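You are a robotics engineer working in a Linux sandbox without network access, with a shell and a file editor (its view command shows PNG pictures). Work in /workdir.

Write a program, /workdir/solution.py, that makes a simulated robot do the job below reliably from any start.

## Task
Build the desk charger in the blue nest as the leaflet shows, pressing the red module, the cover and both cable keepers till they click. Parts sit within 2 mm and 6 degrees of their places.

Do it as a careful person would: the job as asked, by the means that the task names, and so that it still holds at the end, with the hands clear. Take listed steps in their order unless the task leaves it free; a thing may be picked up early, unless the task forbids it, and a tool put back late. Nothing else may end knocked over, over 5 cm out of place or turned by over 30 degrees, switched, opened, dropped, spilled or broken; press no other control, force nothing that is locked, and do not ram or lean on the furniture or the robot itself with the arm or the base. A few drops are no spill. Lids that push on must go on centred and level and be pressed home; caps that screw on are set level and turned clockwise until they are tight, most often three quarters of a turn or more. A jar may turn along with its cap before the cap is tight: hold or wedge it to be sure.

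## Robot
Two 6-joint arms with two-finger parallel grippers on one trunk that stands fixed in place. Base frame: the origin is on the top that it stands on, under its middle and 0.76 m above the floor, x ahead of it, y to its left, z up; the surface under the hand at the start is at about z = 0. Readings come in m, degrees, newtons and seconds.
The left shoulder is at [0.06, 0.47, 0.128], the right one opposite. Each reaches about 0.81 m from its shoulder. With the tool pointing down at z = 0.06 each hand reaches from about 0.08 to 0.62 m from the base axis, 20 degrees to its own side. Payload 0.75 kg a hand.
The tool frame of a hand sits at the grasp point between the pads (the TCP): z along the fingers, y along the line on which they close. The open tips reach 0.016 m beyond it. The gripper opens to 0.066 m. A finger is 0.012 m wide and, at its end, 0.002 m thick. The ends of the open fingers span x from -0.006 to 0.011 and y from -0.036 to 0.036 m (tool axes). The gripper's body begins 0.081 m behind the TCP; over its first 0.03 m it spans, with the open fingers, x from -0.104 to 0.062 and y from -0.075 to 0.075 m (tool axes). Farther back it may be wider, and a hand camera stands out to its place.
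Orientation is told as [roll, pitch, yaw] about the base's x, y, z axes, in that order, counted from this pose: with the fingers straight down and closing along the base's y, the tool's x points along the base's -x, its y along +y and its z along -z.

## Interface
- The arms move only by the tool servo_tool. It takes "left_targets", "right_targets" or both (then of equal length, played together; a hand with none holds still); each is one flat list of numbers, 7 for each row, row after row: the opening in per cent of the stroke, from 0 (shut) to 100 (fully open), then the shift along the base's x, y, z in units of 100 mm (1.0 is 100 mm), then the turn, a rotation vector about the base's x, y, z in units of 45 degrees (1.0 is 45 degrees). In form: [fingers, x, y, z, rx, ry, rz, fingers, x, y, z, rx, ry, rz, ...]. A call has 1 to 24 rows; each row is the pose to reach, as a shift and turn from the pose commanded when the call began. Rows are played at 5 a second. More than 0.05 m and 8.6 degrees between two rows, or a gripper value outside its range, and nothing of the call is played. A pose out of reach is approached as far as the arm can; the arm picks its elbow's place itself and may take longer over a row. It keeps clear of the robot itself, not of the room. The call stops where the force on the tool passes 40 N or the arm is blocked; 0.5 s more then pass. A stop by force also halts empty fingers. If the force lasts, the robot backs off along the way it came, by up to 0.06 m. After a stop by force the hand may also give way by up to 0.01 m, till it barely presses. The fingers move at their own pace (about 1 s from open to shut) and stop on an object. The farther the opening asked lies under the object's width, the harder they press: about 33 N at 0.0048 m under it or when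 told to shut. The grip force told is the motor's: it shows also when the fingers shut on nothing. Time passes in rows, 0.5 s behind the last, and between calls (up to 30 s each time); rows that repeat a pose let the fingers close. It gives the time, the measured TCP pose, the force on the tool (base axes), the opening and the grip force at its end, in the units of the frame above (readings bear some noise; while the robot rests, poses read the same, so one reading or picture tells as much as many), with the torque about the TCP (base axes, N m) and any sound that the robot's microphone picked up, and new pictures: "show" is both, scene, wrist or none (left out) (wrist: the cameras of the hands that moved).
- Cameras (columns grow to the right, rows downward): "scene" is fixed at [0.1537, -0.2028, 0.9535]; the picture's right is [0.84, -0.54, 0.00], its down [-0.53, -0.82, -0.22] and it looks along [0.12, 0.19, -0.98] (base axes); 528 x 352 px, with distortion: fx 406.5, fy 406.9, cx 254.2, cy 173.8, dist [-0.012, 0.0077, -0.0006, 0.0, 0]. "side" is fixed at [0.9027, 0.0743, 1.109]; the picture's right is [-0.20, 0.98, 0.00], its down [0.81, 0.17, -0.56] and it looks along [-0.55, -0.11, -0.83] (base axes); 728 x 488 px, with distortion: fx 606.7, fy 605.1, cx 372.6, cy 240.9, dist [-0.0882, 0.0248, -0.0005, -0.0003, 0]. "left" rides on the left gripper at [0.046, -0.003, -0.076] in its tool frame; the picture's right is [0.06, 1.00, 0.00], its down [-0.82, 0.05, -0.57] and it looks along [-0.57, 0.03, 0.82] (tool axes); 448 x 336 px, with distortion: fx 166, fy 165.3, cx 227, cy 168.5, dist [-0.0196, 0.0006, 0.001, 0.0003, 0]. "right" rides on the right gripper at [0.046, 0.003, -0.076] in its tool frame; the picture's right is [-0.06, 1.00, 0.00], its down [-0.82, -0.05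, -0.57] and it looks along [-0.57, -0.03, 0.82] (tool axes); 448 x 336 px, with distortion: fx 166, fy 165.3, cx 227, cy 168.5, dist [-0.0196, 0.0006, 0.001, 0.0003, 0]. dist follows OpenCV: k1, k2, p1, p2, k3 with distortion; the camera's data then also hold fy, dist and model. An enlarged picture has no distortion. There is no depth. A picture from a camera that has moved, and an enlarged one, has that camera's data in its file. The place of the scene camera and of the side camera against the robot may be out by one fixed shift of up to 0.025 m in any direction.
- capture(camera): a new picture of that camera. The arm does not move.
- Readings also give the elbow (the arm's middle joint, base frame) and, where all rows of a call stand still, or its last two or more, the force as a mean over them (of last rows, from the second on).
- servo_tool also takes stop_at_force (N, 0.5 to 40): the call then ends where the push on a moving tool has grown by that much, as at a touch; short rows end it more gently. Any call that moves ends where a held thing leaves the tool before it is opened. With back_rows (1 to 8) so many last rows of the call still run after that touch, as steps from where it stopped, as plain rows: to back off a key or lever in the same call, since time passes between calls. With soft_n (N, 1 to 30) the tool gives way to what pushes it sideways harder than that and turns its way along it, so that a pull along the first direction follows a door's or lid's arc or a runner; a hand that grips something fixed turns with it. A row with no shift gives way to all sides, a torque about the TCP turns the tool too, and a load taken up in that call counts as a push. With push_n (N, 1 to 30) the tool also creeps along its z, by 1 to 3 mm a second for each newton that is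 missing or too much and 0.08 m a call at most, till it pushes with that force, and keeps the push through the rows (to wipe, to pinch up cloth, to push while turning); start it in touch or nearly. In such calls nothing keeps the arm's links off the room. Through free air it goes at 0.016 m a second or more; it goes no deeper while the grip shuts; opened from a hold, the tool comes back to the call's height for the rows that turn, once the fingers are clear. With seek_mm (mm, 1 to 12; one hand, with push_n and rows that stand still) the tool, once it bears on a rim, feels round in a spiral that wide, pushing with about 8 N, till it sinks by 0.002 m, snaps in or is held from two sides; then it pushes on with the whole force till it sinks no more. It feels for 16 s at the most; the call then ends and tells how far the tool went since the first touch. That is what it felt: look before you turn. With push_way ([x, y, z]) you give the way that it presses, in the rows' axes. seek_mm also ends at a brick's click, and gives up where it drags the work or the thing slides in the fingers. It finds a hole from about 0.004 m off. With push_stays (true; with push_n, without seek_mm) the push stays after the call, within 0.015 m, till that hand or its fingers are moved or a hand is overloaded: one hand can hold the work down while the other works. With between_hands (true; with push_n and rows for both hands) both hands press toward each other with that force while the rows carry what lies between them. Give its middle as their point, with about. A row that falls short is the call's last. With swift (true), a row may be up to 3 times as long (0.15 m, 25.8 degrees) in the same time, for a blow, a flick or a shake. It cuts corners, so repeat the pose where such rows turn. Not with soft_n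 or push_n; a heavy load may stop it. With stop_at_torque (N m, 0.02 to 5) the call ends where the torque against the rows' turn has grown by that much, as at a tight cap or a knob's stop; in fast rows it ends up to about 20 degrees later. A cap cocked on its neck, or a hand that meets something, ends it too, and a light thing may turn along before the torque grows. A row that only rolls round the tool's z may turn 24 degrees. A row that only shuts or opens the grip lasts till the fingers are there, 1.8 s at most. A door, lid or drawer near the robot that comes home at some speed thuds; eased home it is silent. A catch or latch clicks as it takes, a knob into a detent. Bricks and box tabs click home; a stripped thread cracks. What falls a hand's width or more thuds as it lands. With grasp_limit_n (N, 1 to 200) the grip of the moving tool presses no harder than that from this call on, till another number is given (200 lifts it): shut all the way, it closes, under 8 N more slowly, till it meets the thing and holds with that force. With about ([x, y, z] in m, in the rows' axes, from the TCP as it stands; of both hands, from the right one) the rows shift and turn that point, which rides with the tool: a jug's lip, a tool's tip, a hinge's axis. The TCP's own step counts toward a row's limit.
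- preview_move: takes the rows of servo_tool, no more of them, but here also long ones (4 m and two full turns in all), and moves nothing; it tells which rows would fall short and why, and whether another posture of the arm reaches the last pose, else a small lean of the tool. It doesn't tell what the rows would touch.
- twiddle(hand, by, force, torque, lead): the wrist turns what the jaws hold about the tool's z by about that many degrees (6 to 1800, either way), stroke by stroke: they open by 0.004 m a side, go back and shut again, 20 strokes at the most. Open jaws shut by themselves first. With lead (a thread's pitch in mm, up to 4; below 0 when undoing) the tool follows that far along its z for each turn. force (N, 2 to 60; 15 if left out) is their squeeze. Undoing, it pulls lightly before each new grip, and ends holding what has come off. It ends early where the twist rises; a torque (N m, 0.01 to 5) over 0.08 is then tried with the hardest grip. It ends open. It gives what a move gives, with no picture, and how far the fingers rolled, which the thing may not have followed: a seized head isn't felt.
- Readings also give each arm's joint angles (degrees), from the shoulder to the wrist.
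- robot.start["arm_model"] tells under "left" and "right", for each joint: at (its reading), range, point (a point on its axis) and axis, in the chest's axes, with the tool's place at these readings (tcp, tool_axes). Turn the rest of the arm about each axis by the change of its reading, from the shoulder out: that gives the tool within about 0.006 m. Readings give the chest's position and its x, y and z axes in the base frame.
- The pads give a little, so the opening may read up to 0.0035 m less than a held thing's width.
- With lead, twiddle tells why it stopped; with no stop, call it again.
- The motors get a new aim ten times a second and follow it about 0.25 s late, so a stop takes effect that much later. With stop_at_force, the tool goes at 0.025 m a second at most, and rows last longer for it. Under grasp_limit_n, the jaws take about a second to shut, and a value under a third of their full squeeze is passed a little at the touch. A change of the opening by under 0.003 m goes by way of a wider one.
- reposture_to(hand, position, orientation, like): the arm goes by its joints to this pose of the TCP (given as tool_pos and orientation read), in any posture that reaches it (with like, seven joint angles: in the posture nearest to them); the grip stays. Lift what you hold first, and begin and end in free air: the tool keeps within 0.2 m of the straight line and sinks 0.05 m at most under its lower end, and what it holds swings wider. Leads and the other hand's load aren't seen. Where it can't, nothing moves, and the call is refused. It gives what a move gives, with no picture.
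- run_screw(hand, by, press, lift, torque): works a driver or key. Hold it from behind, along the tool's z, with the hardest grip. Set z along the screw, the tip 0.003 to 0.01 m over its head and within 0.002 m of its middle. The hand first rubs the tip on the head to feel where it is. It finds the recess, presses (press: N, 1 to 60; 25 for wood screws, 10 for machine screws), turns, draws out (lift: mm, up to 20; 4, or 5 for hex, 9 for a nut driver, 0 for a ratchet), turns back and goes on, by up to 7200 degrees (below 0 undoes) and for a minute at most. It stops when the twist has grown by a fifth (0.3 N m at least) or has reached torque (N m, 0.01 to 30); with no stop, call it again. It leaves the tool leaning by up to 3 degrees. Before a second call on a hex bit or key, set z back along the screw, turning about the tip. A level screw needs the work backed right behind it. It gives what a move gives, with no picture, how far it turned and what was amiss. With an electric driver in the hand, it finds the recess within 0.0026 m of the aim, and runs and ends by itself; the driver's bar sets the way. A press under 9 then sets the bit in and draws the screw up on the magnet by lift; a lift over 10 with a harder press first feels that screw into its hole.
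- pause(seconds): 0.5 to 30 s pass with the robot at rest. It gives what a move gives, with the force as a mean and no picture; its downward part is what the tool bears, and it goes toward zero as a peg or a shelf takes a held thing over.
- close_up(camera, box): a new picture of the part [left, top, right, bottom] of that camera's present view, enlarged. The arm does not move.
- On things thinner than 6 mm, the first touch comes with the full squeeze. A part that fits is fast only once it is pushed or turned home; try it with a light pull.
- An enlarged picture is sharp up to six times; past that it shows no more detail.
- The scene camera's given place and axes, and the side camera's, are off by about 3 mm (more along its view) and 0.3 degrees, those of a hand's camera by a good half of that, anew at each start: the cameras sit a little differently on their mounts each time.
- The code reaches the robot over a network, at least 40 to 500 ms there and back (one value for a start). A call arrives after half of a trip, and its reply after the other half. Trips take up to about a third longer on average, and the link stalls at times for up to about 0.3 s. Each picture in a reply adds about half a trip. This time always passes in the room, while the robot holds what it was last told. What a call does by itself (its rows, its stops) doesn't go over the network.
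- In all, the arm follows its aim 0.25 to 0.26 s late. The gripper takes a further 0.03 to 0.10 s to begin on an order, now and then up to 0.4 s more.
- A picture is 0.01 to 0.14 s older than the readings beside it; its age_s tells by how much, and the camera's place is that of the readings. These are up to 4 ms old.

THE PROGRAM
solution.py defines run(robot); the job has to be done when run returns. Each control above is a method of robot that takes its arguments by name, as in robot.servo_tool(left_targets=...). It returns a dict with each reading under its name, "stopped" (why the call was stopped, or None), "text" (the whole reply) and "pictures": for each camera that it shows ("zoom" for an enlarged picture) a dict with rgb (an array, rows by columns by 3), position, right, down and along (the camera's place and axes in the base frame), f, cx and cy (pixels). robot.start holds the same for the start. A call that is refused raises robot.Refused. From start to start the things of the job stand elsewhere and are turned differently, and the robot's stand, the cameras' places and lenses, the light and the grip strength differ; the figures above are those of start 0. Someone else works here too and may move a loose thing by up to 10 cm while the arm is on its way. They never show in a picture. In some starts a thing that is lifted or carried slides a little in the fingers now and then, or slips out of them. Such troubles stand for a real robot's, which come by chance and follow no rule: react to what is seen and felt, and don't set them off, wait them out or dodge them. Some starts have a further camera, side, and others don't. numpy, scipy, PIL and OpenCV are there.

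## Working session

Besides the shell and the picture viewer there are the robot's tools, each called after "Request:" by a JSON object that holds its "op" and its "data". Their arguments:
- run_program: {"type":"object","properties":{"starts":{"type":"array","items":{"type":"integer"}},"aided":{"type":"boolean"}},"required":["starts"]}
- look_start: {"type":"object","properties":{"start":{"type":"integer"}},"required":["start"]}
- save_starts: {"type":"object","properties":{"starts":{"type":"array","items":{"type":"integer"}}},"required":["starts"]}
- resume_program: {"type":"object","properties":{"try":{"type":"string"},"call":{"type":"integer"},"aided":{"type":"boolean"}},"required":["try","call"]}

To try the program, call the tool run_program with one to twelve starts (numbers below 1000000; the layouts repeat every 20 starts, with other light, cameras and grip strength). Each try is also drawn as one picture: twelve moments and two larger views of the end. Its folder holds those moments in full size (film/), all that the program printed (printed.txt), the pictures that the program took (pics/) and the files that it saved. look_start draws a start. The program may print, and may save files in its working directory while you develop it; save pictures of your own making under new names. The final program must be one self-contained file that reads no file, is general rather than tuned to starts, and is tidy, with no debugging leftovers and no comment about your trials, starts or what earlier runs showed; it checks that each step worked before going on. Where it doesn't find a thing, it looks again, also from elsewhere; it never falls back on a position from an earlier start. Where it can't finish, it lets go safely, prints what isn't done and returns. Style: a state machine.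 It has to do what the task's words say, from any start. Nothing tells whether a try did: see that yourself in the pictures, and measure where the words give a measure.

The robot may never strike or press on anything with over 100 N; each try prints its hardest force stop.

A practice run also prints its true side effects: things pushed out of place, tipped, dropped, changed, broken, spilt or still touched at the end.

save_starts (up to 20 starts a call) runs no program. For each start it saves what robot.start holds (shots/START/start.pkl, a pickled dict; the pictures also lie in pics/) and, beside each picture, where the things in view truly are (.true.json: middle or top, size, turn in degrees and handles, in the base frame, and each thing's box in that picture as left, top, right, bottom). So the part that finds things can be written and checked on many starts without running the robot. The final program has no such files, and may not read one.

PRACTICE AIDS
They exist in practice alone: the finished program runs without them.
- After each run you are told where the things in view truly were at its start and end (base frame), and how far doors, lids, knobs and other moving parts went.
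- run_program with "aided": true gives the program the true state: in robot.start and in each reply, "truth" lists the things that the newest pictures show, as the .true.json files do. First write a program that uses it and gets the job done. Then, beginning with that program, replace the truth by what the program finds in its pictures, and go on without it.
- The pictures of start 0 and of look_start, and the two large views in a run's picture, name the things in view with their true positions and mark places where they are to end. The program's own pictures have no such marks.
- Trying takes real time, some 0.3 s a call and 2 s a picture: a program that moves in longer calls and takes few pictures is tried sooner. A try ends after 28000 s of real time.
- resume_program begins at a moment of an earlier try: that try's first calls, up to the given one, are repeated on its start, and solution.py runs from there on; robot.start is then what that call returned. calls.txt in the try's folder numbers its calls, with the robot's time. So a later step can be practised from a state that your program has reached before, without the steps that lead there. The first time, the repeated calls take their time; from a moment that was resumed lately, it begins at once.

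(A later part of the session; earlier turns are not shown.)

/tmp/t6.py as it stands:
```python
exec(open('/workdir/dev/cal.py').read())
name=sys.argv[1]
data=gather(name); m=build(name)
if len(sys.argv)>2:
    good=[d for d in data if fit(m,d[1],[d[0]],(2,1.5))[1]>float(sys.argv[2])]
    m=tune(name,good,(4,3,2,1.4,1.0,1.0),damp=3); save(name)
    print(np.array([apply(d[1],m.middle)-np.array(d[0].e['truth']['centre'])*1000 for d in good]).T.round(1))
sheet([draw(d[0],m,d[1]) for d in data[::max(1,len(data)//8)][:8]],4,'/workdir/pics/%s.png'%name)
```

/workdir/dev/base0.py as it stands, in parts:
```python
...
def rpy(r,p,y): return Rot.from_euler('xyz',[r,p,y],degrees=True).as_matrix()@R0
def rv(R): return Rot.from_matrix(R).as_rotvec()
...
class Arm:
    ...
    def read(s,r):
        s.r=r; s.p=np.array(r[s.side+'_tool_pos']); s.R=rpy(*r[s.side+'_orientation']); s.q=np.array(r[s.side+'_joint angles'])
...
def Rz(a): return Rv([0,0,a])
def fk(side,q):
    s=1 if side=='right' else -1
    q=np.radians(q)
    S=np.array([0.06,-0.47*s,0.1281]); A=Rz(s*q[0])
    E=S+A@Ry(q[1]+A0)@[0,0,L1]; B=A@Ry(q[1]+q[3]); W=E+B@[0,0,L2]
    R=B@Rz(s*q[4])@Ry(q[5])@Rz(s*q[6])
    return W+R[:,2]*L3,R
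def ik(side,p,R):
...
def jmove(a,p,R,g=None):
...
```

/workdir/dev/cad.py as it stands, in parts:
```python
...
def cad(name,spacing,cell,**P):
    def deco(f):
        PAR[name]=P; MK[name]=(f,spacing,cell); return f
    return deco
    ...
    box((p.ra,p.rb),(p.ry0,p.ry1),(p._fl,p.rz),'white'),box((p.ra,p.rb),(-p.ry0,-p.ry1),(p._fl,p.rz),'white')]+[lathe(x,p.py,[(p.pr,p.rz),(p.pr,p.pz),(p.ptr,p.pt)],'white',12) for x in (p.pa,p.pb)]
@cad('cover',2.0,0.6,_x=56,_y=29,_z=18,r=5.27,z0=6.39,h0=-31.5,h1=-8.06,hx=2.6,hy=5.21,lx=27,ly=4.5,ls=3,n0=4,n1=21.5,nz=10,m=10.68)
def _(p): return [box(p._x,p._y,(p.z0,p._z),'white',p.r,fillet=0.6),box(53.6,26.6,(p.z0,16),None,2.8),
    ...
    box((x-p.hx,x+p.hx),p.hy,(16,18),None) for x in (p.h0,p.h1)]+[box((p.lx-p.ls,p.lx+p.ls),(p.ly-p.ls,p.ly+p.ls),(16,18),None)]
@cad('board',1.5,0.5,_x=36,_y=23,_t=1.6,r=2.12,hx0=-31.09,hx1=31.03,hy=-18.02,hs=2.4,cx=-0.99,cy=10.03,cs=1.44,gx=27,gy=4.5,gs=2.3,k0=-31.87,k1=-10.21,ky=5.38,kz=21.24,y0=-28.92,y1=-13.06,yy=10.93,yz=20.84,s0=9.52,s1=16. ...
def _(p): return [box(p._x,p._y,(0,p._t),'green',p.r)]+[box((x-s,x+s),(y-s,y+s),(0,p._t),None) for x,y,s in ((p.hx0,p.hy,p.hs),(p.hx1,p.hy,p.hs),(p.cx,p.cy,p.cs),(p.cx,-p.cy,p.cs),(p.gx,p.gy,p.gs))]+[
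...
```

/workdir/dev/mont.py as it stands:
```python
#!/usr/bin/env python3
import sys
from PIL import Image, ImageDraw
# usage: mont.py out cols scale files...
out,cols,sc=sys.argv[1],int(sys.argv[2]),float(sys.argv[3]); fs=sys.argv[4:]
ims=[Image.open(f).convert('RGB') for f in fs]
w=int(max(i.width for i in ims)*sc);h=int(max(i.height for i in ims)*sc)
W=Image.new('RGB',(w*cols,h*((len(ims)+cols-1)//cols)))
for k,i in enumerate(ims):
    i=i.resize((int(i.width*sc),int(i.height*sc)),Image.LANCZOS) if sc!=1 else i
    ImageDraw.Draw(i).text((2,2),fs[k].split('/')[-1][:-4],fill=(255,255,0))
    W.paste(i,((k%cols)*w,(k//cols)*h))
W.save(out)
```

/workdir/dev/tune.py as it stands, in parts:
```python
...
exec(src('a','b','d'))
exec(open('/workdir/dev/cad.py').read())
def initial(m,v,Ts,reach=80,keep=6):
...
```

View /workdir/pics/z2.png

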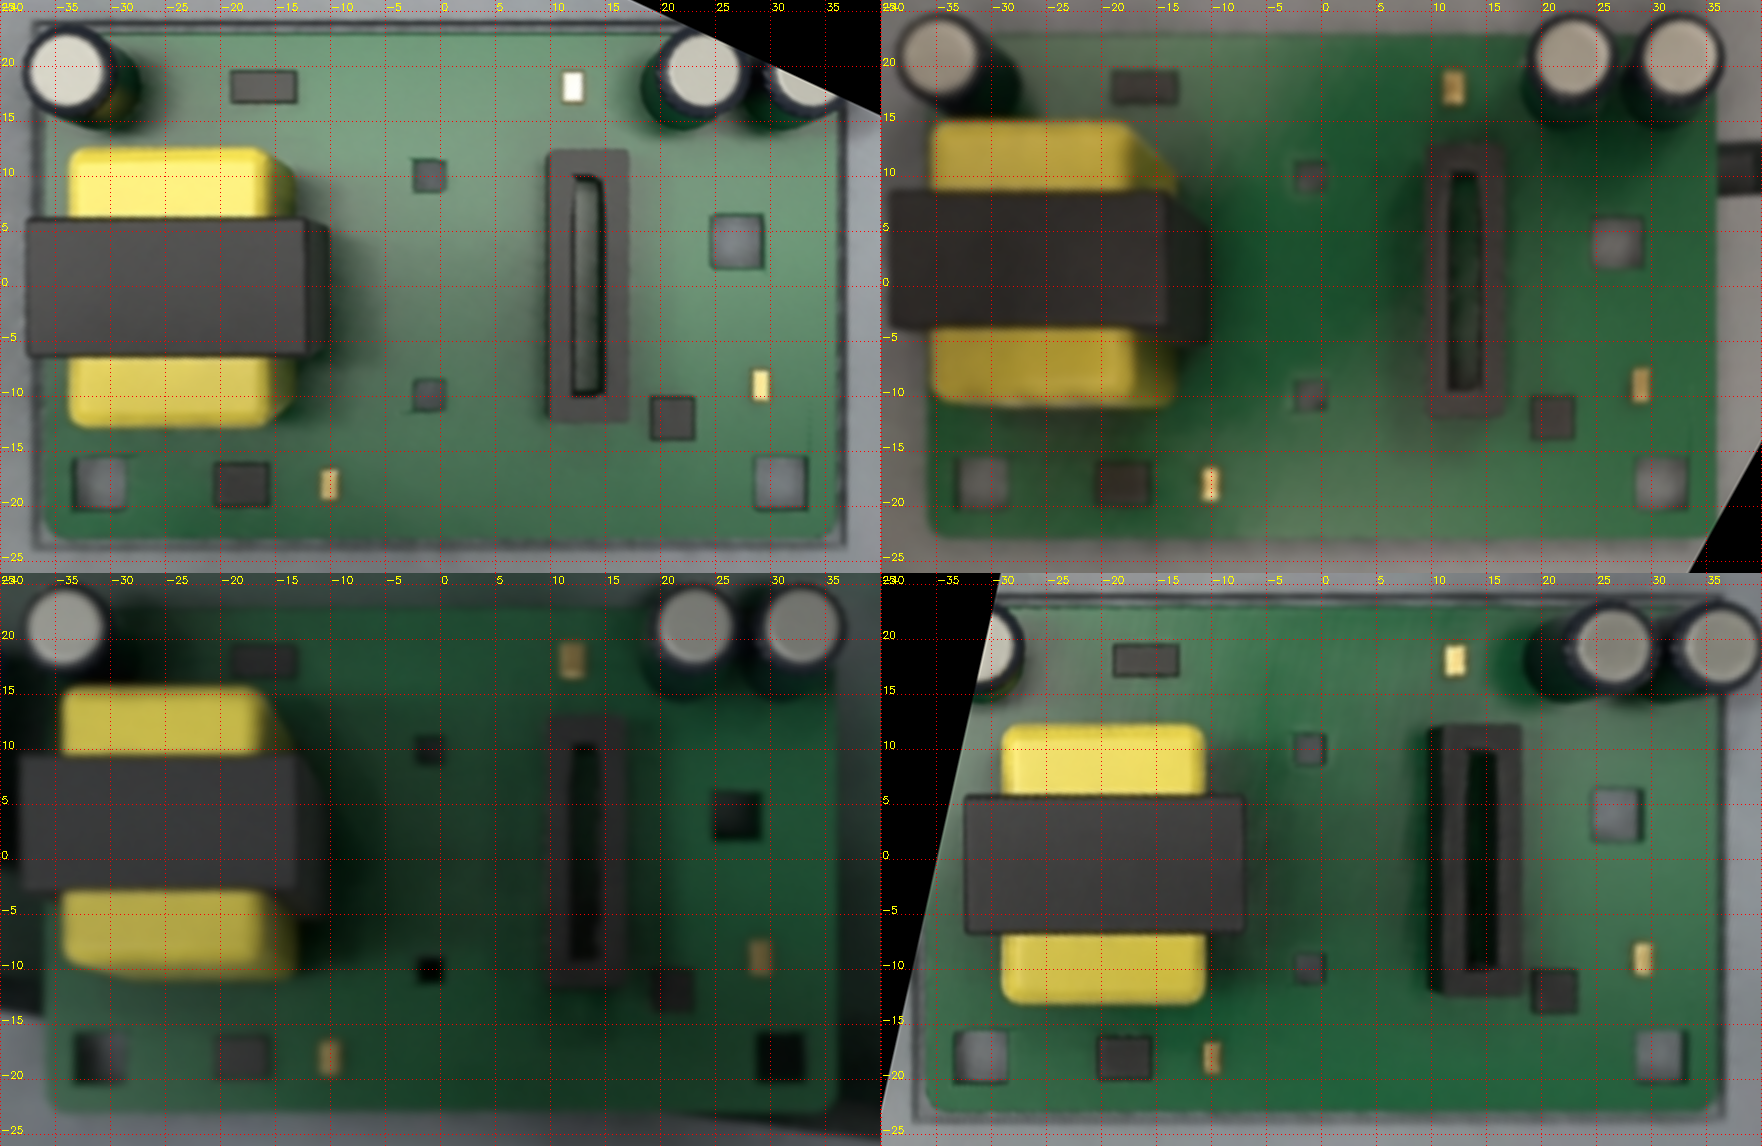

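View /workdir/pics/z.png

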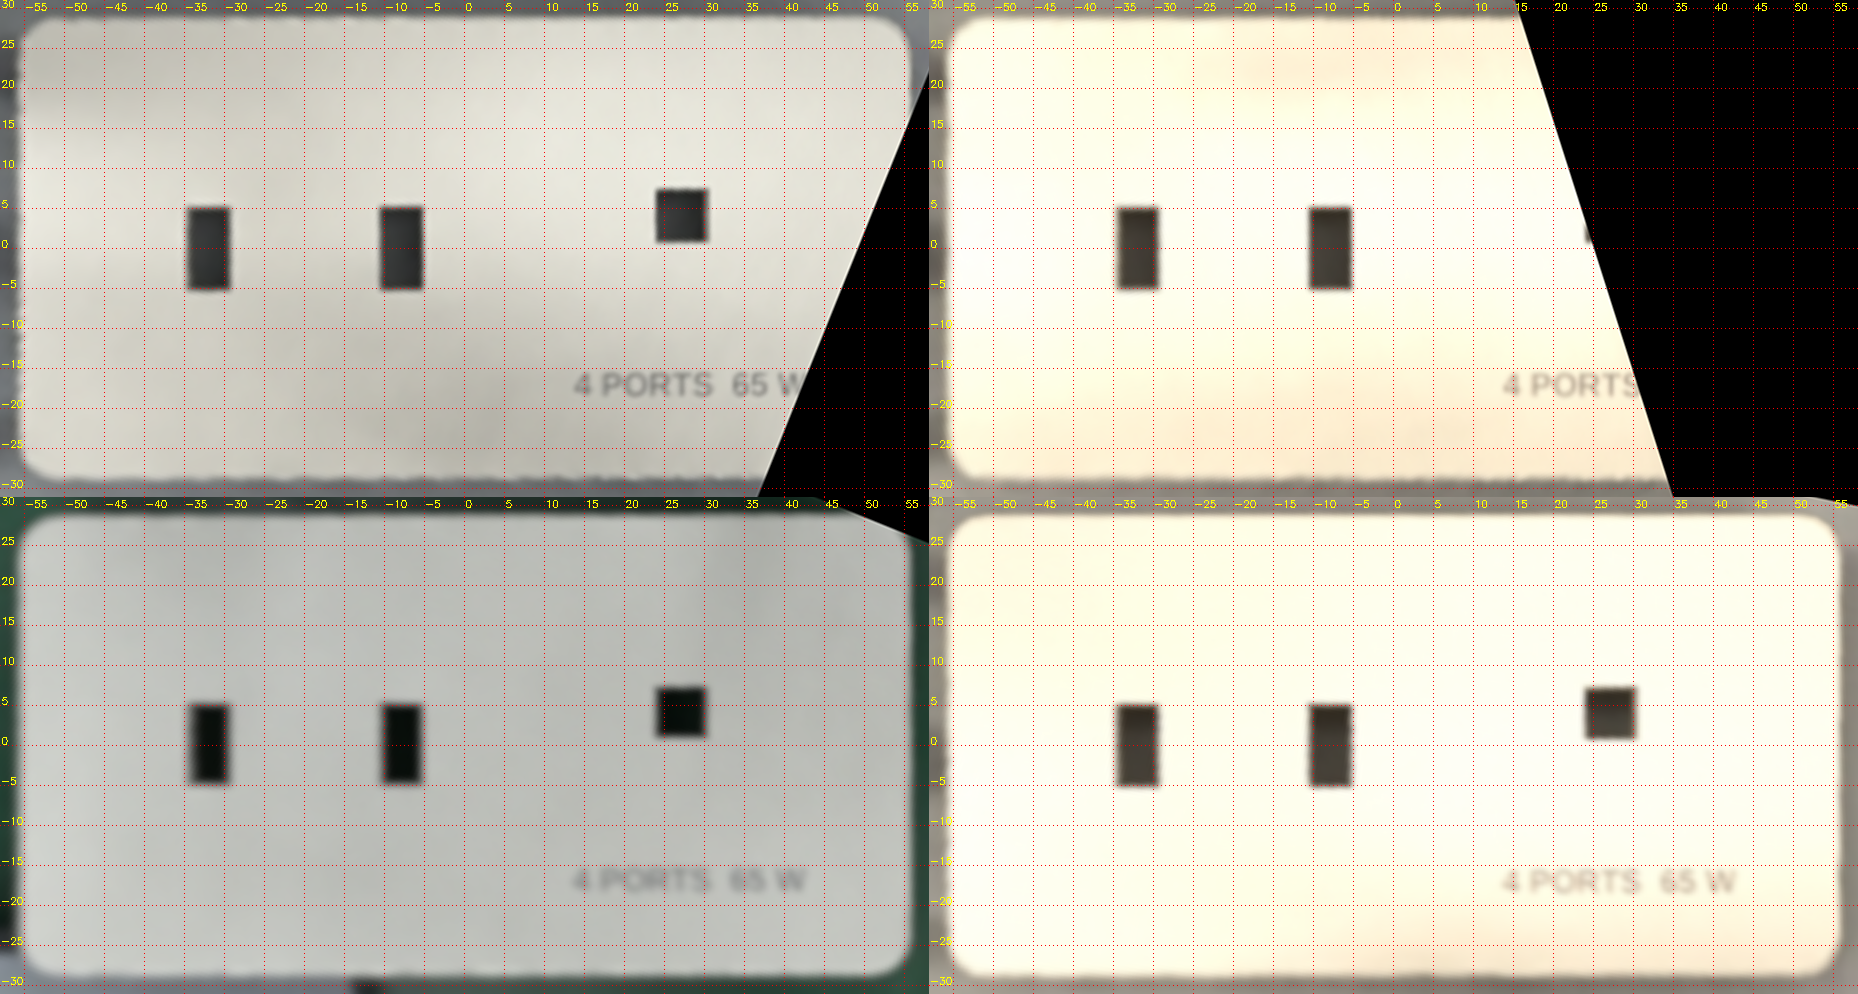

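```bash
cd /workdir; export OMP_NUM_THREADS=1 OPENBLAS_NUM_THREADS=1; python - <<'E'
s=open('dev/cad.py').read()
s=s.replace('gx=27,gy=4.5,gs=2.3','gx=27,gy=4,gs=2.4').replace('h0=-31.5','h0=-32').replace('lx=27,ly=4.5,ls=3','lx=27,ly=4,ls=3.3')
open('dev/cad.py','w').write(s)
E
(for n in module inlet port ; do python /tmp/t6.py $n 0.45 2>&1 | tail -n +2| head -3 | cut -c1-700; done > /tmp/o1 & for n in housing cover; do python /tmp/t6.py $n 0.45 2>&1 | tail -n +2| head -3 | cut -c1-700; done > /tmp/o2; wait); cat /tmp/o1 /tmp/o2;  python dev/mont.py pics/z2.png 1 1 pics/housing.png pics/module.png
```

```text
module support [0.75 0.82 0.66 0.51 0.65 0.84 0.77 0.67 0.76]
bx=2.91,_y=13.00,_z=22.00,bz=18.17,px=0.24,py=13.11,z0=4.51,gx=0.24,gy=9.11,cx=2.60,cy=8.03,c0=4.64,c1=16.83
sd bx:0.03 bz:0.04 px:0.07 py:0.05 z0:0.06 gx:0.11 gy:0.06 cx:0.05 cy:0.04 c0:0.06 c1:0.04
inlet support [0.57 0.59 0.62 0.61 0.54 0.68 0.66 0.62]
_x0=-9.00,x1=5.65,x2=8.97,x3=9.15,_y=13.00,ny=12.95,_z=21.00,g0=-8.93,g1=-3.67,gy0=3.19,gy1=5.25
sd x1:0.77 x2:0.56 x3:0.04 ny:0.05 g0:0.06 g1:0.08 gy0:0.40 gy1:0.38
port support [0.87 0.81 0.74 0.62 0.76 0.81 0.68 0.87 0.8  0.8  0.79 0.76 0.81 0.71 0.78 0.76 0.8  0.74 0.78 0.77]
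_x0=-9.00,x1=3.97,x2=7.74,x3=9.09,_y=10.50,ny=8.13,_z=21.00,g0=-8.14,g1=-4.42,gy0=3.18,gy1=4.95
sd x1:0.04 x2:0.04 x3:0.03 ny:0.03 g0:0.04 g1:0.04 gy0:0.03 gy1:0.03
housing support [0.77 0.8  0.78 0.74 0.77 0.71 0.79 0.82 0.77 0.73 0.74 0.76]
_x=56.00,_y=29.00,_z=20.00,r=4.88,ix=53.22,iy=26.10,_fl=2.50,n0=4.59,n1=21.53,m=11.04,l0=-39.47,l1=39.36,lz=5.85,ra=-34.98,rb=34.76,ry0=15.94,ry1=22.25,rz=5.97,pa=-31.20,pb=31.09,py=-18.17,pr=1.93,pz=9.98,pt=14.95,ptr=0.49
sd r:0.37 ix:0.11 iy:0.05 n0:0.19 n1:0.20 m:0.18 l0:0.12 l1:0.12 lz:0.22 ra:0.23 rb:0.22 ry0:0.05 ry1:0.08 rz:0.21 pa:0.30 pb:0.29 py:0.21 pr:0.18 pz:0.99 pt:0.83 ptr:0.33
cover support [0.9  0.91 0.8  0.96 0.88 0.96 0.92 0.94 0.82 0.93 0.87 0.92]
_x=56.00,_y=29.00,_z=18.00,r=5.25,z0=6.34,h0=-32.14,h1=-7.94,hx=2.67,hy=5.20,lx=27.25,ly=4.01,ls=3.30,n0=4.00,n1=21.50,nz=10.00,m=10.60
sd r:0.30 z0:0.57 h0:0.11 h1:0.11 hx:0.05 hy:0.07 lx:0.12 ly:0.10 ls:0.06 n0:1.15 n1:1.15 nz:1.15 m:1.14
```

View /workdir/pics/z2.png

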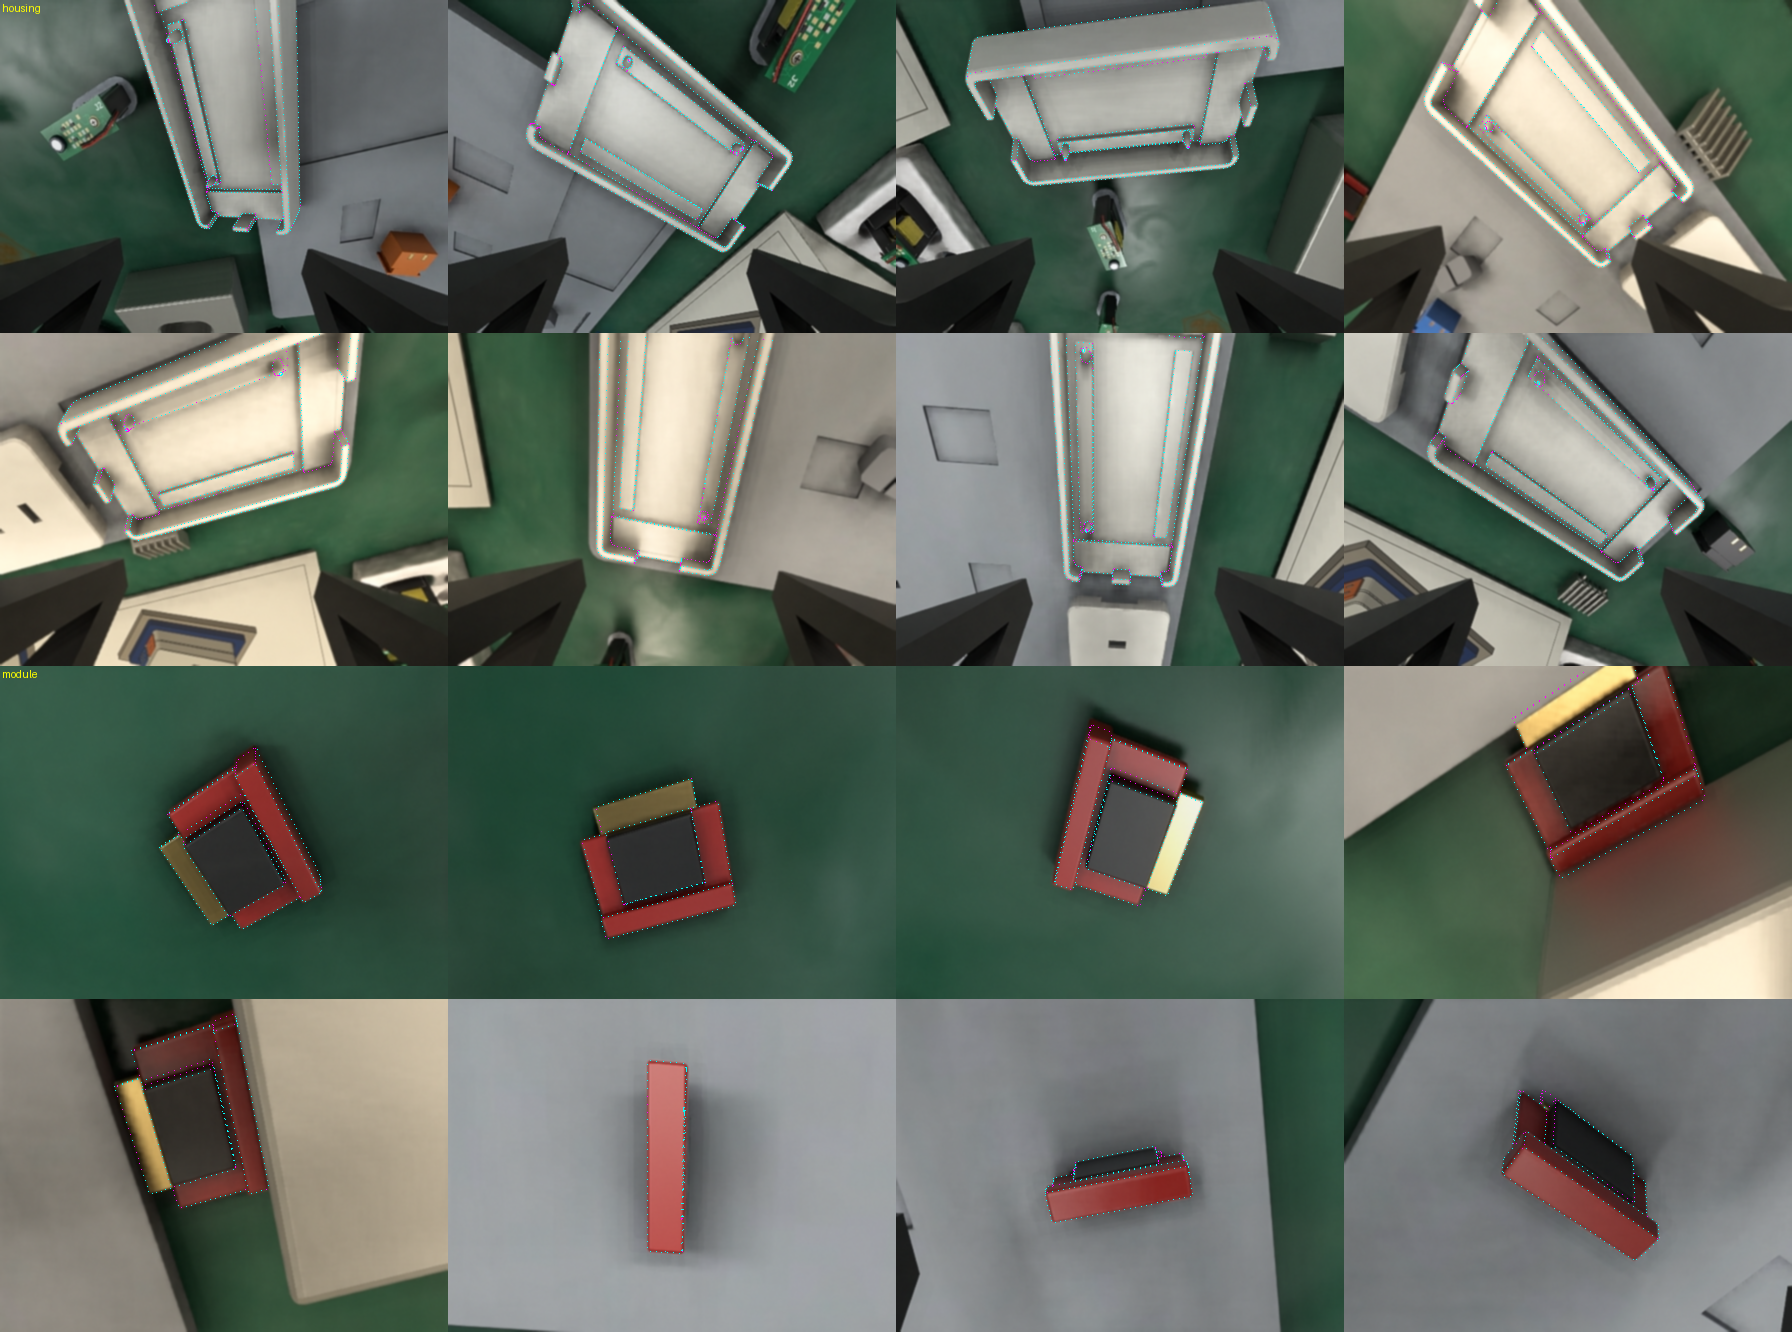

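```bash
cd /workdir; cat > dev/e6.py <<'E'
def qrows(a,qs,**kw):
    P=[fk(a.side,q) for q in qs]
    rws=[[a.g,*((x-a.cp)*10),*(np.degrees(rv(y@a.cR.T))/45)] for x,y in P]
    r=a.robot.servo_tool(**{a.side+'_targets':[float(x) for row in rws for x in row]},**kw)
    a.cp,a.cR=P[-1]; a.read(r); return r
def run(robot):
    T=robot.start['truth']; nest=[t for t in T if t['name']=='assembly nest'][0]
    side='left' if nest['centre'][1]>0 else 'right'; other='left' if side=='right' else 'right'
    b=Arm(robot,other); jmove(b,*fk(other,ik(other,b.p+[0,0.1 if other=='left' else -0.1,0.05],b.R)))
    a=Arm(robot,side)
    c=np.array(nest['centre']); s=1 if side=='right' else -1
    P=np.array([c[0],c[1],0.10]); 
    r=robot.reposture_to(hand=side,position=[float(x) for x in P],orientation=[0,0,s*60.])
    a.read(r); a.cp=P.copy(); a.cR=rpy(0,0,s*60)
    q0=ik(side,a.cp,a.cR); E=np.eye(7)
    D=np.array([.33,.68,0,.52,.15,.25,.3])
    # find centre
    qrows(a,[q0+D*3]*4); up=ik(side,a.cp,a.cR)-ik(side,a.p,a.R)
    qrows(a,[q0-D*3]*4); dn=ik(side,a.cp,a.cR)-ik(side,a.p,a.R)
    o=(up+dn)/2; print('o',o,'D',(up-dn)/2)
    q0=ik(side,a.p,a.R)+o; qrows(a,[q0]); p0=a.p.copy()
    h=np.radians(s*a.q[0]); H=Rz(h)
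    for j,st in ((5,0.05),(4,0.05)):
        out=[]
        for k in list(range(1,14))+list(range(12,-14,-1))+[0]:
            qrows(a,[q0+E[j]*st*k]); out.append((k,*np.round(H.T@(a.p-p0)*1000,1)))
        print('joint',j,' '.join('%d:%.1f,%.1f,%.1f'%x for x in out))
    rng=np.random.default_rng(0)
    for i in range(10):
        p=a.p+rng.normal(0,0.0008,3); out=[]
        for it in range(4):
            q=ik(side,a.p,a.R); J=np.array([(fk(side,q+E[j]*0.01)[0]-fk(side,q)[0])[:2]/0.01 for j in (4,5)]).T
            d=np.zeros(7); d[4:6]=np.linalg.solve(J,(p-a.p)[:2])
            if it: o+=0.6*d
            k=np.clip(d/0.02,-1,1)*0.9
            qc=q0.copy(); qc[4:6]=(q+d+o)[4:6]
            qrows(a,[qc+D*k]*2+[qc]); out.append(np.round(H.T@(a.p-p)*1000,1)[:2])
        print(*out)
E
cat dev/base0.py dev/e6.py > solution.py
```

```text
(no output)
```

Request:
{"op": "run_program", "data": {"starts": [0,7], "aided": true}}

```text
start 0: the program crashed; ended at 5 s after 4 calls; force stops 0; side effects: none; picture: runs/011_start0/film.png
truly, at the start (base frame, m): assembly nest middle [0.19, -0.075, 0.011], turned -76.0 degrees; lower housing middle [0.46, 0.158, 0.021], turned 179.0 degrees; main board middle [0.517, -0.119, 0.018], turned -81.0 degrees; mains inlet middle [0.254, 0.15, 0.011], turned 110.0 degrees; blue port block middle [0.517, -0.065, 0.009], turned 6.0 degrees; orange port block middle [0.362, 0.066, 0.023], turned 162.0 degrees; cooling block middle [0.379, -0.142, 0.021], turned -90.0 degrees; light guide middle [0.277, 0.058, 0.016], turned 4.0 degrees; control module middle [0.202, 0.063, 0.003], turned -66.0 degrees; top cover middle [0.277, -0.224, 0.013], turned 178.0 degrees; cable keeper middle [0.445, -0.027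, 0.02], turned -50.0 degrees; cable keeper middle [0.348, -0.014, 0.02], turned 127.0 degrees; feeder side door middle [0.445, -0.459, 0.271], turned to 0.0 degrees (shut 0.0, open 110.0); kit tray middle [0.395, -0.022, 0.006], turned -90.0 degrees; closing jig middle [0.33, 0.22, 0.021], turned -90.0 degrees; torn foam tray middle [0.446, -0.294, 0.01], turned -105.0 degrees
truly, at the end (base frame, m): assembly nest middle [0.134, -0.122, 0.011], turned -73.0 degrees; lower housing middle [0.46, 0.158, 0.021], turned 179.0 degrees; main board middle [0.517, -0.119, 0.018], turned -81.0 degrees; mains inlet middle [0.254, 0.15, 0.011], turned 110.0 degrees; blue port block middle [0.517, -0.065, 0.009], turned 6.0 degrees; orange port block middle [0.362, 0.066, 0.023], turned 162.0 degrees; cooling block middle [0.379, -0.142, 0.021], turned -90.0 degrees; light guide middle [0.277, 0.058, 0.016], turned 4.0 degrees; control module middle [0.202, 0.063, 0.003], turned -66.0 degrees; top cover middle [0.277, -0.224, 0.013], turned 178.0 degrees; cable keeper middle [0.445, -0.027, 0.02], turned -50.0 degrees; cable keeper middle [0.348, -0.014, 0.02], turned 127.0 degrees; kit tray middle [0.395, -0.022, 0.006], turned -90.0 degrees; closing jig middle [0.33, 0.22, 0.021], turned -90.0 degrees; screwed charger board middle [0.475, 0.22, 0.02], turned -80.0 degrees; fitted charger board middle [0.291, 0.334, 0.01], turned -50.0 degrees
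truly, parts that move: feeder side door turns from 0 (shut) to 110 (open) degrees: 0 at the start, 0 to 0 on the way, 0 at the end
Traceback (most recent call last):
  File "solution.py", line 97, in run
    qrows(a,[q0-D*3]*4); dn=ik(side,a.cp,a.cR)-ik(side,a.p,a.R)
    ~~~~~^^^^^^^^^^^^^^
  File "solution.py", line 82, in qrows
    r=a.robot.servo_tool(**{a.side+'_targets':[float(x) for row in rws for x in row]},**kw)
Refused: row 1 steps farther than a row can; nothing moved

start 7: the program crashed; ended at 5 s after 4 calls; force stops 0; side effects: none; picture: runs/011_start7/film.png
truly, at the start (base frame, m): assembly nest middle [0.179, -0.134, 0.011], turned 105.0 degrees; lower housing middle [0.457, 0.04, 0.02], turned -90.0 degrees; main board middle [0.308, -0.26, 0.02], turned -28.0 degrees; mains inlet middle [0.222, 0.046, 0.011], turned -91.0 degrees; blue port block middle [0.345, -0.148, 0.023], turned -165.0 degrees; orange port block middle [0.346, -0.082, 0.023], turned -73.0 degrees; cooling block middle [0.506, -0.225, 0.012], turned -180.0 degrees; light guide middle [0.177, 0.031, 0.016], turned 112.0 degrees; control module middle [0.325, 0.048, 0.018], turned -90.0 degrees; top cover middle [0.457, -0.088, 0.018], turned -90.0 degrees; cable keeper middle [0.275, 0.092, 0.008], turned 34.0 degrees; cable keeper middle [0.469, -0.186, 0.019], turned -88.0 degrees; closing jig middle [0.33, 0.17, 0.021], turned -90.0 degrees; kit tray middle [0.395, -0.072, 0.006], turned -90.0 degrees; feeder side door middle [0.445, -0.509, 0.271], turned to 0.0 degrees (shut 0.0, open 110.0); screwed charger board middle [0.475, 0.17, 0.02], turned -80.0 degrees
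truly, at the end (base frame, m): assembly nest middle [0.179, -0.134, 0.011], turned 105.0 degrees; lower housing middle [0.457, 0.04, 0.02], turned -90.0 degrees; main board middle [0.308, -0.26, 0.02], turned -28.0 degrees; mains inlet middle [0.222, 0.046, 0.011], turned -91.0 degrees; blue port block middle [0.345, -0.148, 0.023], turned -165.0 degrees; orange port block middle [0.346, -0.082, 0.023], turned -73.0 degrees; cooling block middle [0.506, -0.225, 0.012], turned -180.0 degrees; light guide middle [0.177, 0.031, 0.016], turned 112.0 degrees; control module middle [0.325, 0.048, 0.018], turned -90.0 degrees; top cover middle [0.457, -0.088, 0.018], turned -90.0 degrees; cable keeper middle [0.275, 0.092, 0.008], turned 34.0 degrees; cable keeper middle [0.469, -0.186, 0.019], turned -88.0 degrees; kit tray middle [0.395, -0.072, 0.006], turned -90.0 degrees; closing jig middle [0.33, 0.17, 0.021], turned -90.0 degrees; fitted charger board middle [0.291, 0.284, 0.01], turned -50.0 degrees; charger middle [0.3, 0.292, 0.01], turned -50.0 degrees
truly, parts that move: feeder side door turns from 0 (shut) to 110 (open) degrees: 0 at the start, 0 to 0 on the way, 0 at the end
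Traceback (most recent call last):
  File "solution.py", line 97, in run
    qrows(a,[q0-D*3]*4); dn=ik(side,a.cp,a.cR)-ik(side,a.p,a.R)
    ~~~~~^^^^^^^^^^^^^^
  File "solution.py", line 82, in qrows
    r=a.robot.servo_tool(**{a.side+'_targets':[float(x) for row in rws for x in row]},**kw)
Refused: row 1 steps farther than a row can; nothing moved
```

```bash
cd /workdir; sed -i 's/qrows(a,\[q0+D\*3\]\*4)/qrows(a,[q0+D*1,q0+D*2,q0+D*2,q0+D*2])/; s/qrows(a,\[q0-D\*3\]\*4)/qrows(a,[q0+D,q0,q0-D,q0-D*2,q0-D*2,q0-D*2])/; s/P=np.array(\[c\[0\],c\[1\],0.10\])/P=np.array([c[0],c[1],0.14])/' dev/e6.py; cat dev/base0.py dev/e6.py > solution.py
```

```text
(no output)
```

Request:
{"op": "run_program", "data": {"starts": [3,7], "aided": true}}

```text
start 3: the program ran to its end; ended at 119 s after 125 calls; force stops 0; side effects: none; picture: runs/012_start3/film.png
truly, at the start (base frame, m): assembly nest middle [0.17, -0.093, 0.011], turned 160.0 degrees; lower housing middle [0.457, -0.01, 0.02], turned -90.0 degrees; main board middle [0.455, -0.25, 0.022], turned -90.0 degrees; mains inlet middle [0.437, 0.086, 0.011], turned -178.0 degrees; blue port block middle [0.384, -0.232, 0.023], turned 130.0 degrees; orange port block middle [0.371, -0.272, 0.023], turned 117.0 degrees; cooling block middle [0.521, 0.049, 0.005], turned -2.0 degrees; light guide middle [0.22, -0.257, 0.016], turned -73.0 degrees; control module middle [0.325, -0.002, 0.018], turned -90.0 degrees; top cover middle [0.457, -0.138, 0.018], turned -90.0 degrees; cable keeper middle [0.512, -0.251, 0.007], turned 164.0 degrees; cable keeper middle [0.262, -0.271, 0.008], turned -48.0 degrees; closing jig middle [0.33, 0.12, 0.021], turned -90.0 degrees; screwed charger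 board middle [0.475, 0.12, 0.02], turned -80.0 degrees; fitted charger board middle [0.291, 0.234, 0.01], turned -50.0 degrees; charger middle [0.3, 0.242, 0.01], turned -50.0 degrees
truly, at the end (base frame, m): assembly nest middle [0.17, -0.093, 0.011], turned 160.0 degrees; lower housing middle [0.457, -0.01, 0.02], turned -90.0 degrees; main board middle [0.455, -0.25, 0.022], turned -90.0 degrees; mains inlet middle [0.437, 0.086, 0.011], turned -178.0 degrees; blue port block middle [0.384, -0.232, 0.023], turned 130.0 degrees; orange port block middle [0.371, -0.272, 0.023], turned 117.0 degrees; cooling block middle [0.521, 0.049, 0.005], turned -2.0 degrees; light guide middle [0.22, -0.257, 0.016], turned -73.0 degrees; control module middle [0.325, -0.002, 0.018], turned -90.0 degrees; top cover middle [0.457, -0.138, 0.018], turned -90.0 degrees; cable keeper middle [0.512, -0.251, 0.007], turned 164.0 degrees; cable keeper middle [0.262, -0.271, 0.008], turned -48.0 degrees; kit tray middle [0.395, -0.122, 0.006], turned -90.0 degrees; closing jig middle [0.33, 0.12, 0.021], turned -90.0 degrees; charger middle [0.3, 0.242, 0.01], turned -50.0 degrees; fitted charger board middle [0.291, 0.234, 0.01], turned -50.0 degrees
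o [ 0.0776 -0.8274  0.     -0.5514  0.0074 -0.0139 -0.015 ] D [0.2523 0.8584 0.     0.0676 0.0102 0.2385 0.2766]
joint 5 1:-1.0,-0.5,0.2 2:-1.0,-0.5,0.3 3:-1.4,-0.5,0.4 4:-1.3,-0.5,0.4 5:-1.3,-0.5,0.4 6:-1.2,-0.5,0.4 7:-1.3,-0.5,0.5 8:-1.3,-0.5,0.5 9:-1.3,-0.5,0.5 10:-1.2,-0.5,0.5 11:-2.4,-0.7,0.5 12:-2.4,-0.7,0.6 13:-2.2,-0.8,0.5 12:-2.2,-0.7,0.5 11:-2.3,-0.7,0.4 10:-2.9,-0.8,0.5 9:-2.7,-0.7,0.8 8:-2.7,-0.7,0.9 7:-2.5,-0.8,1.0 6:-2.3,-0.6,0.7 5:-2.3,-0.6,0.8 4:-1.9,-0.6,0.8 3:-0.9,-0.3,0.8 2:-0.9,-0.3,0.9 1:-0.8,-0.2,0.9 0:-0.8,-0.2,0.9 -1:-0.8,-0.2,1.0 -2:-0.7,-0.2,1.0 -3:-0.2,0.3,1.2 -4:-0.2,0.3,1.3 -5:-0.1,0.2,1.3 -6:0.9,-0.5,1.1 -7:1.1,-0.7,1.1 -8:1.2,-0.7,1.1 -9:1.2,-0.7,1.2 -10:2.7,-0.1,1.0 -11:2.7,-0.1,0.9 -12:2.6,-0.2,0.9 -13:2.5,-0.1,0.8 0:0.8,-0.3,1.1
joint 4 1:0.7,-0.2,1.0 2:0.1,0.2,0.9 3:0.1,0.2,0.9 4:0.1,0.3,0.9 5:-0.6,0.9,1.0 6:-0.5,0.9,1.0 7:-0.5,0.9,1.0 8:-0.4,0.9,1.0 9:-0.4,1.0,1.0 10:-0.4,1.0,1.0 11:-0.4,1.0,0.9 12:-0.4,1.4,0.9 13:-0.4,1.4,0.9 12:-0.5,1.7,0.9 11:-0.4,1.8,0.9 10:-0.4,1.8,0.9 9:-0.3,1.8,0.9 8:-0.3,1.8,0.9 7:-0.3,1.8,0.9 6:-0.3,1.8,0.9 5:-0.5,1.8,0.9 4:-0.5,1.8,0.9 3:-0.4,1.8,0.9 2:-0.4,1.8,0.9 1:0.8,0.9,0.9 0:0.8,0.9,0.8 -1:0.7,0.8,0.8 -2:0.7,0.8,0.8 -3:0.6,0.8,0.7 -4:0.6,0.8,0.8 -5:0.6,0.8,0.8 -6:0.6,0.8,0.8 -7:0.5,0.8,0.8 -8:0.5,0.7,0.8 -9:0.5,0.7,0.8 -10:0.4,0.7,0.8 -11:1.5,-0.2,1.0 -12:1.2,-0.5,1.0 -13:0.7,-0.4,0.7 0:-0.2,0.0,0.9
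[0.4 0.1] [-0.4 -0.3] [0.9 0.1] [0.2 0.3]
[ 0.2 -0.2] [-1.6  0.4] [ 0.5 -0.8] [ 0.5 -0.3]
[-0.2  0.1] [-0.1  0. ] [1.2 0.6] [-1.4  0. ]
[-1.7  0.2] [-0.5 -0.5] [ 0.3 -0.1] [-0.3  0.4]
[0.4 0.2] [ 0.2 -0.1] [0.  0.5] [-0.9  0.3]
[0.1 0.1] [ 0.1 -0.1] [ 0.1 -0.1] [ 0.1 -0.1]
[ 0.  -0.5] [0.4 0. ] [0.3 0. ] [0.4 0. ]
[-0.2  0.9] [0.1 0.3] [-1.   0.1] [ 0.9 -0.6]
[0.2 0.1] [-0.4 -0.4] [ 0.8 -0.1] [0.7 0.3]
[-0.1  0. ] [ 1.  -0.5] [-1.3  0.3] [0.  0.1]

start 7: the program ran to its end; ended at 135 s after 125 calls; force stops 0; side effects: none; picture: runs/012_start7/film.png
truly, at the start (base frame, m): assembly nest middle [0.179, -0.134, 0.011], turned 105.0 degrees; lower housing middle [0.457, 0.04, 0.02], turned -90.0 degrees; main board middle [0.308, -0.26, 0.02], turned -28.0 degrees; mains inlet middle [0.222, 0.046, 0.011], turned -91.0 degrees; blue port block middle [0.345, -0.148, 0.023], turned -165.0 degrees; orange port block middle [0.346, -0.082, 0.023], turned -73.0 degrees; cooling block middle [0.506, -0.225, 0.012], turned -180.0 degrees; light guide middle [0.177, 0.031, 0.016], turned 112.0 degrees; control module middle [0.325, 0.048, 0.018], turned -90.0 degrees; top cover middle [0.457, -0.088, 0.018], turned -90.0 degrees; cable keeper middle [0.275, 0.092, 0.008], turned 34.0 degrees; cable keeper middle [0.469, -0.186, 0.019], turned -88.0 degrees; closing jig middle [0.33, 0.17, 0.021], turned -90.0 degrees; kit tray middle [0.395, -0.072, 0.006], turned -90.0 degrees; feeder side door middle [0.445, -0.509, 0.271], turned to 0.0 degrees (shut 0.0, open 110.0); screwed charger board middle [0.475, 0.17, 0.02], turned -80.0 degrees
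truly, at the end (base frame, m): assembly nest middle [0.179, -0.134, 0.011], turned 105.0 degrees; lower housing middle [0.457, 0.04, 0.02], turned -90.0 degrees; main board middle [0.308, -0.26, 0.02], turned -28.0 degrees; mains inlet middle [0.222, 0.046, 0.011], turned -91.0 degrees; blue port block middle [0.345, -0.148, 0.023], turned -165.0 degrees; orange port block middle [0.346, -0.082, 0.023], turned -73.0 degrees; cooling block middle [0.506, -0.225, 0.012], turned -180.0 degrees; light guide middle [0.177, 0.031, 0.016], turned 112.0 degrees; control module middle [0.325, 0.048, 0.018], turned -90.0 degrees; top cover middle [0.457, -0.088, 0.018], turned -90.0 degrees; cable keeper middle [0.275, 0.092, 0.008], turned 34.0 degrees; cable keeper middle [0.469, -0.186, 0.019], turned -88.0 degrees; kit tray middle [0.395, -0.072, 0.006], turned -90.0 degrees; closing jig middle [0.33, 0.17, 0.021], turned -90.0 degrees; fitted charger board middle [0.291, 0.284, 0.01], turned -50.0 degrees; charger middle [0.3, 0.292, 0.01], turned -50.0 degrees
truly, parts that move: feeder side door turns from 0 (shut) to 110 (open) degrees: 0 at the start, 0 to 0 on the way, 0 at the end
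o [ 0.0612 -0.8604  0.     -0.4086  0.0272 -0.1594 -0.0409] D [ 0.3865  0.8228  0.      0.231  -0.1392  0.1929  0.26  ]
joint 5 1:-0.3,-0.2,0.0 2:-0.3,-0.2,0.0 3:-0.4,-0.1,0.0 4:-0.5,-0.2,0.0 5:-0.7,-0.2,0.0 6:-0.7,-0.1,0.0 7:-0.8,-0.2,-0.1 8:-1.5,0.5,0.0 9:-1.6,0.6,-0.1 10:-1.7,0.6,-0.1 11:-3.9,-0.3,0.0 12:-3.9,-0.3,0.1 13:-3.9,-0.2,0.2 12:-3.9,-0.2,0.2 11:-3.9,-0.2,0.3 10:-3.6,-0.1,0.3 9:-3.6,-0.1,0.4 8:-3.5,-0.1,0.4 7:-3.1,0.1,0.4 6:-3.0,0.2,0.4 5:-2.9,0.2,0.5 4:-1.6,0.1,0.7 3:-1.6,0.1,0.6 2:-1.6,0.1,0.6 1:-1.6,0.1,0.6 0:-1.6,0.2,0.6 -1:-1.5,0.1,0.6 -2:0.1,0.0,0.2 -3:0.1,0.0,0.2 -4:0.1,0.1,0.2 -5:-0.0,0.1,0.2 -6:-0.0,0.1,0.2 -7:-0.0,0.1,0.3 -8:0.1,0.1,0.3 -9:0.1,0.1,0.3 -10:1.8,0.4,0.5 -11:1.7,0.4,0.5 -12:1.7,0.4,0.4 -13:1.7,0.4,0.4 0:-0.6,0.3,0.5
joint 4 1:-0.9,0.3,0.5 2:-0.9,0.3,0.6 3:-0.8,0.4,0.6 4:-0.8,0.4,0.6 5:-0.8,0.5,0.7 6:-0.8,0.5,0.7 7:-0.8,0.5,0.7 8:0.3,1.9,0.7 9:0.2,2.0,0.6 10:0.2,2.0,0.6 11:0.1,2.0,0.5 12:0.0,2.0,0.4 13:-0.7,2.8,0.1 12:-0.7,2.8,0.1 11:-0.7,2.8,0.1 10:-0.7,2.8,0.2 9:-0.7,2.8,0.2 8:-0.6,2.8,0.3 7:-0.8,2.6,0.3 6:-0.7,2.6,0.4 5:-0.7,2.6,0.4 4:-0.7,2.5,0.4 3:-0.2,0.8,0.4 2:-0.2,0.8,0.4 1:-0.2,0.8,0.4 0:-0.1,0.8,0.4 -1:-0.1,0.8,0.3 -2:-0.1,0.8,0.4 -3:-0.1,0.7,0.4 -4:-0.1,0.7,0.4 -5:-0.2,0.5,0.4 -6:-0.2,0.5,0.5 -7:-0.1,0.4,0.4 -8:-0.1,0.4,0.4 -9:0.0,-1.5,0.6 -10:-0.1,-1.5,0.5 -11:0.4,-1.4,0.5 -12:0.4,-1.4,0.4 -13:0.4,-1.4,0.4 0:-0.5,-0.8,0.2
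[-0.1 -0. ] [ 1.4 -0.1] [-0.1  0.3] [-0.   0.1]
[-0.9 -0.3] [ 0.1 -0.7] [0.2 0.1] [ 0.2 -0.2]
[-0.4 -0.2] [ 0.7 -0.3] [0.1 0.7] [0.  0.6]
[ 0.4 -0.1] [ 0.4 -0.1] [-0.2  0.2] [-0.2  0.2]
[-0.8  0.5] [0.2 0. ] [-0.8 -0.3] [ 0.3 -0.2]
[-0.1  0.1] [ 0.8 -0.1] [-0.1  0.6] [-0.4 -0.3]
[ 0.4 -0. ] [ 0.6 -0.1] [-1.6 -0.3] [-0.2 -0.5]
[-0.1 -0.3] [0.9 0.5] [-0.7 -0.5] [0.9 0.1]
[ 1.2 -0.6] [-1.5 -0.1] [1.4 0.4] [-0.5 -0.5]
[0.6 0.2] [-0.6 -0.5] [0.1 0.5] [-0.1  0.5]
```

```bash
cd /workdir; python - <<'E'
s=open('dev/e6.py').read()
s=s[:s.index("    q0=ik(side,a.cp,a.cR); E=np.eye(7)")]
s+='''    q0=ik(side,a.cp,a.cR); E=np.eye(7); h=np.radians(s*a.q[0]); H=Rz(h); R=a.cR.copy()
    K=[0,1,3,4,5,6]
    def line(ps): qrows(a,[ik(side,P+H@np.array(p)/1000,R) for p in ps])
    for name,zs in (('fast',[8,8,4,0]),('slow',[8,8,8,7,6,5,4,3,2,1,0])):
        out=[]
        for d in [0]*4+list(np.arange(1,11)*0.2):
            line([(d,d,z) for z in zs]); out.append(H.T@(a.p-P)*1000-[d,d,0])
        print(name); print(np.array(out).T.round(1))
    out=[]
    for d in [0]*4+list(np.arange(1,11)*0.2):
        line([(d,d+y,z) for y,z in [(5,8),(5,8),(5,8),(4,7),(3,6),(2,5),(1,4),(0,3),(0,2),(0,1),(0,0)]]); out.append(H.T@(a.p-P)*1000-[d,d,0])
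    print('side'); print(np.array(out).T.round(1))
    q0=ik(side,a.p,a.R)+[0.06,-.85,0,-.5,0,0,0]; qrows(a,[q0]); qa=ik(side,a.p,a.R); p0=a.p.copy()
    for k in range(1,30):
        qrows(a,[q0+E[5]*.05*k]); print(k,np.round(H.T@(a.p-p0)*1000,1),(ik(side,a.p,a.R)-qa)[K].round(2),a.q[K],a.r[side+'_ft_force'])
'''
open('dev/e7.py','w').write(s)
E
cat dev/base0.py dev/e7.py > solution.py
```

```text
(no output)
```

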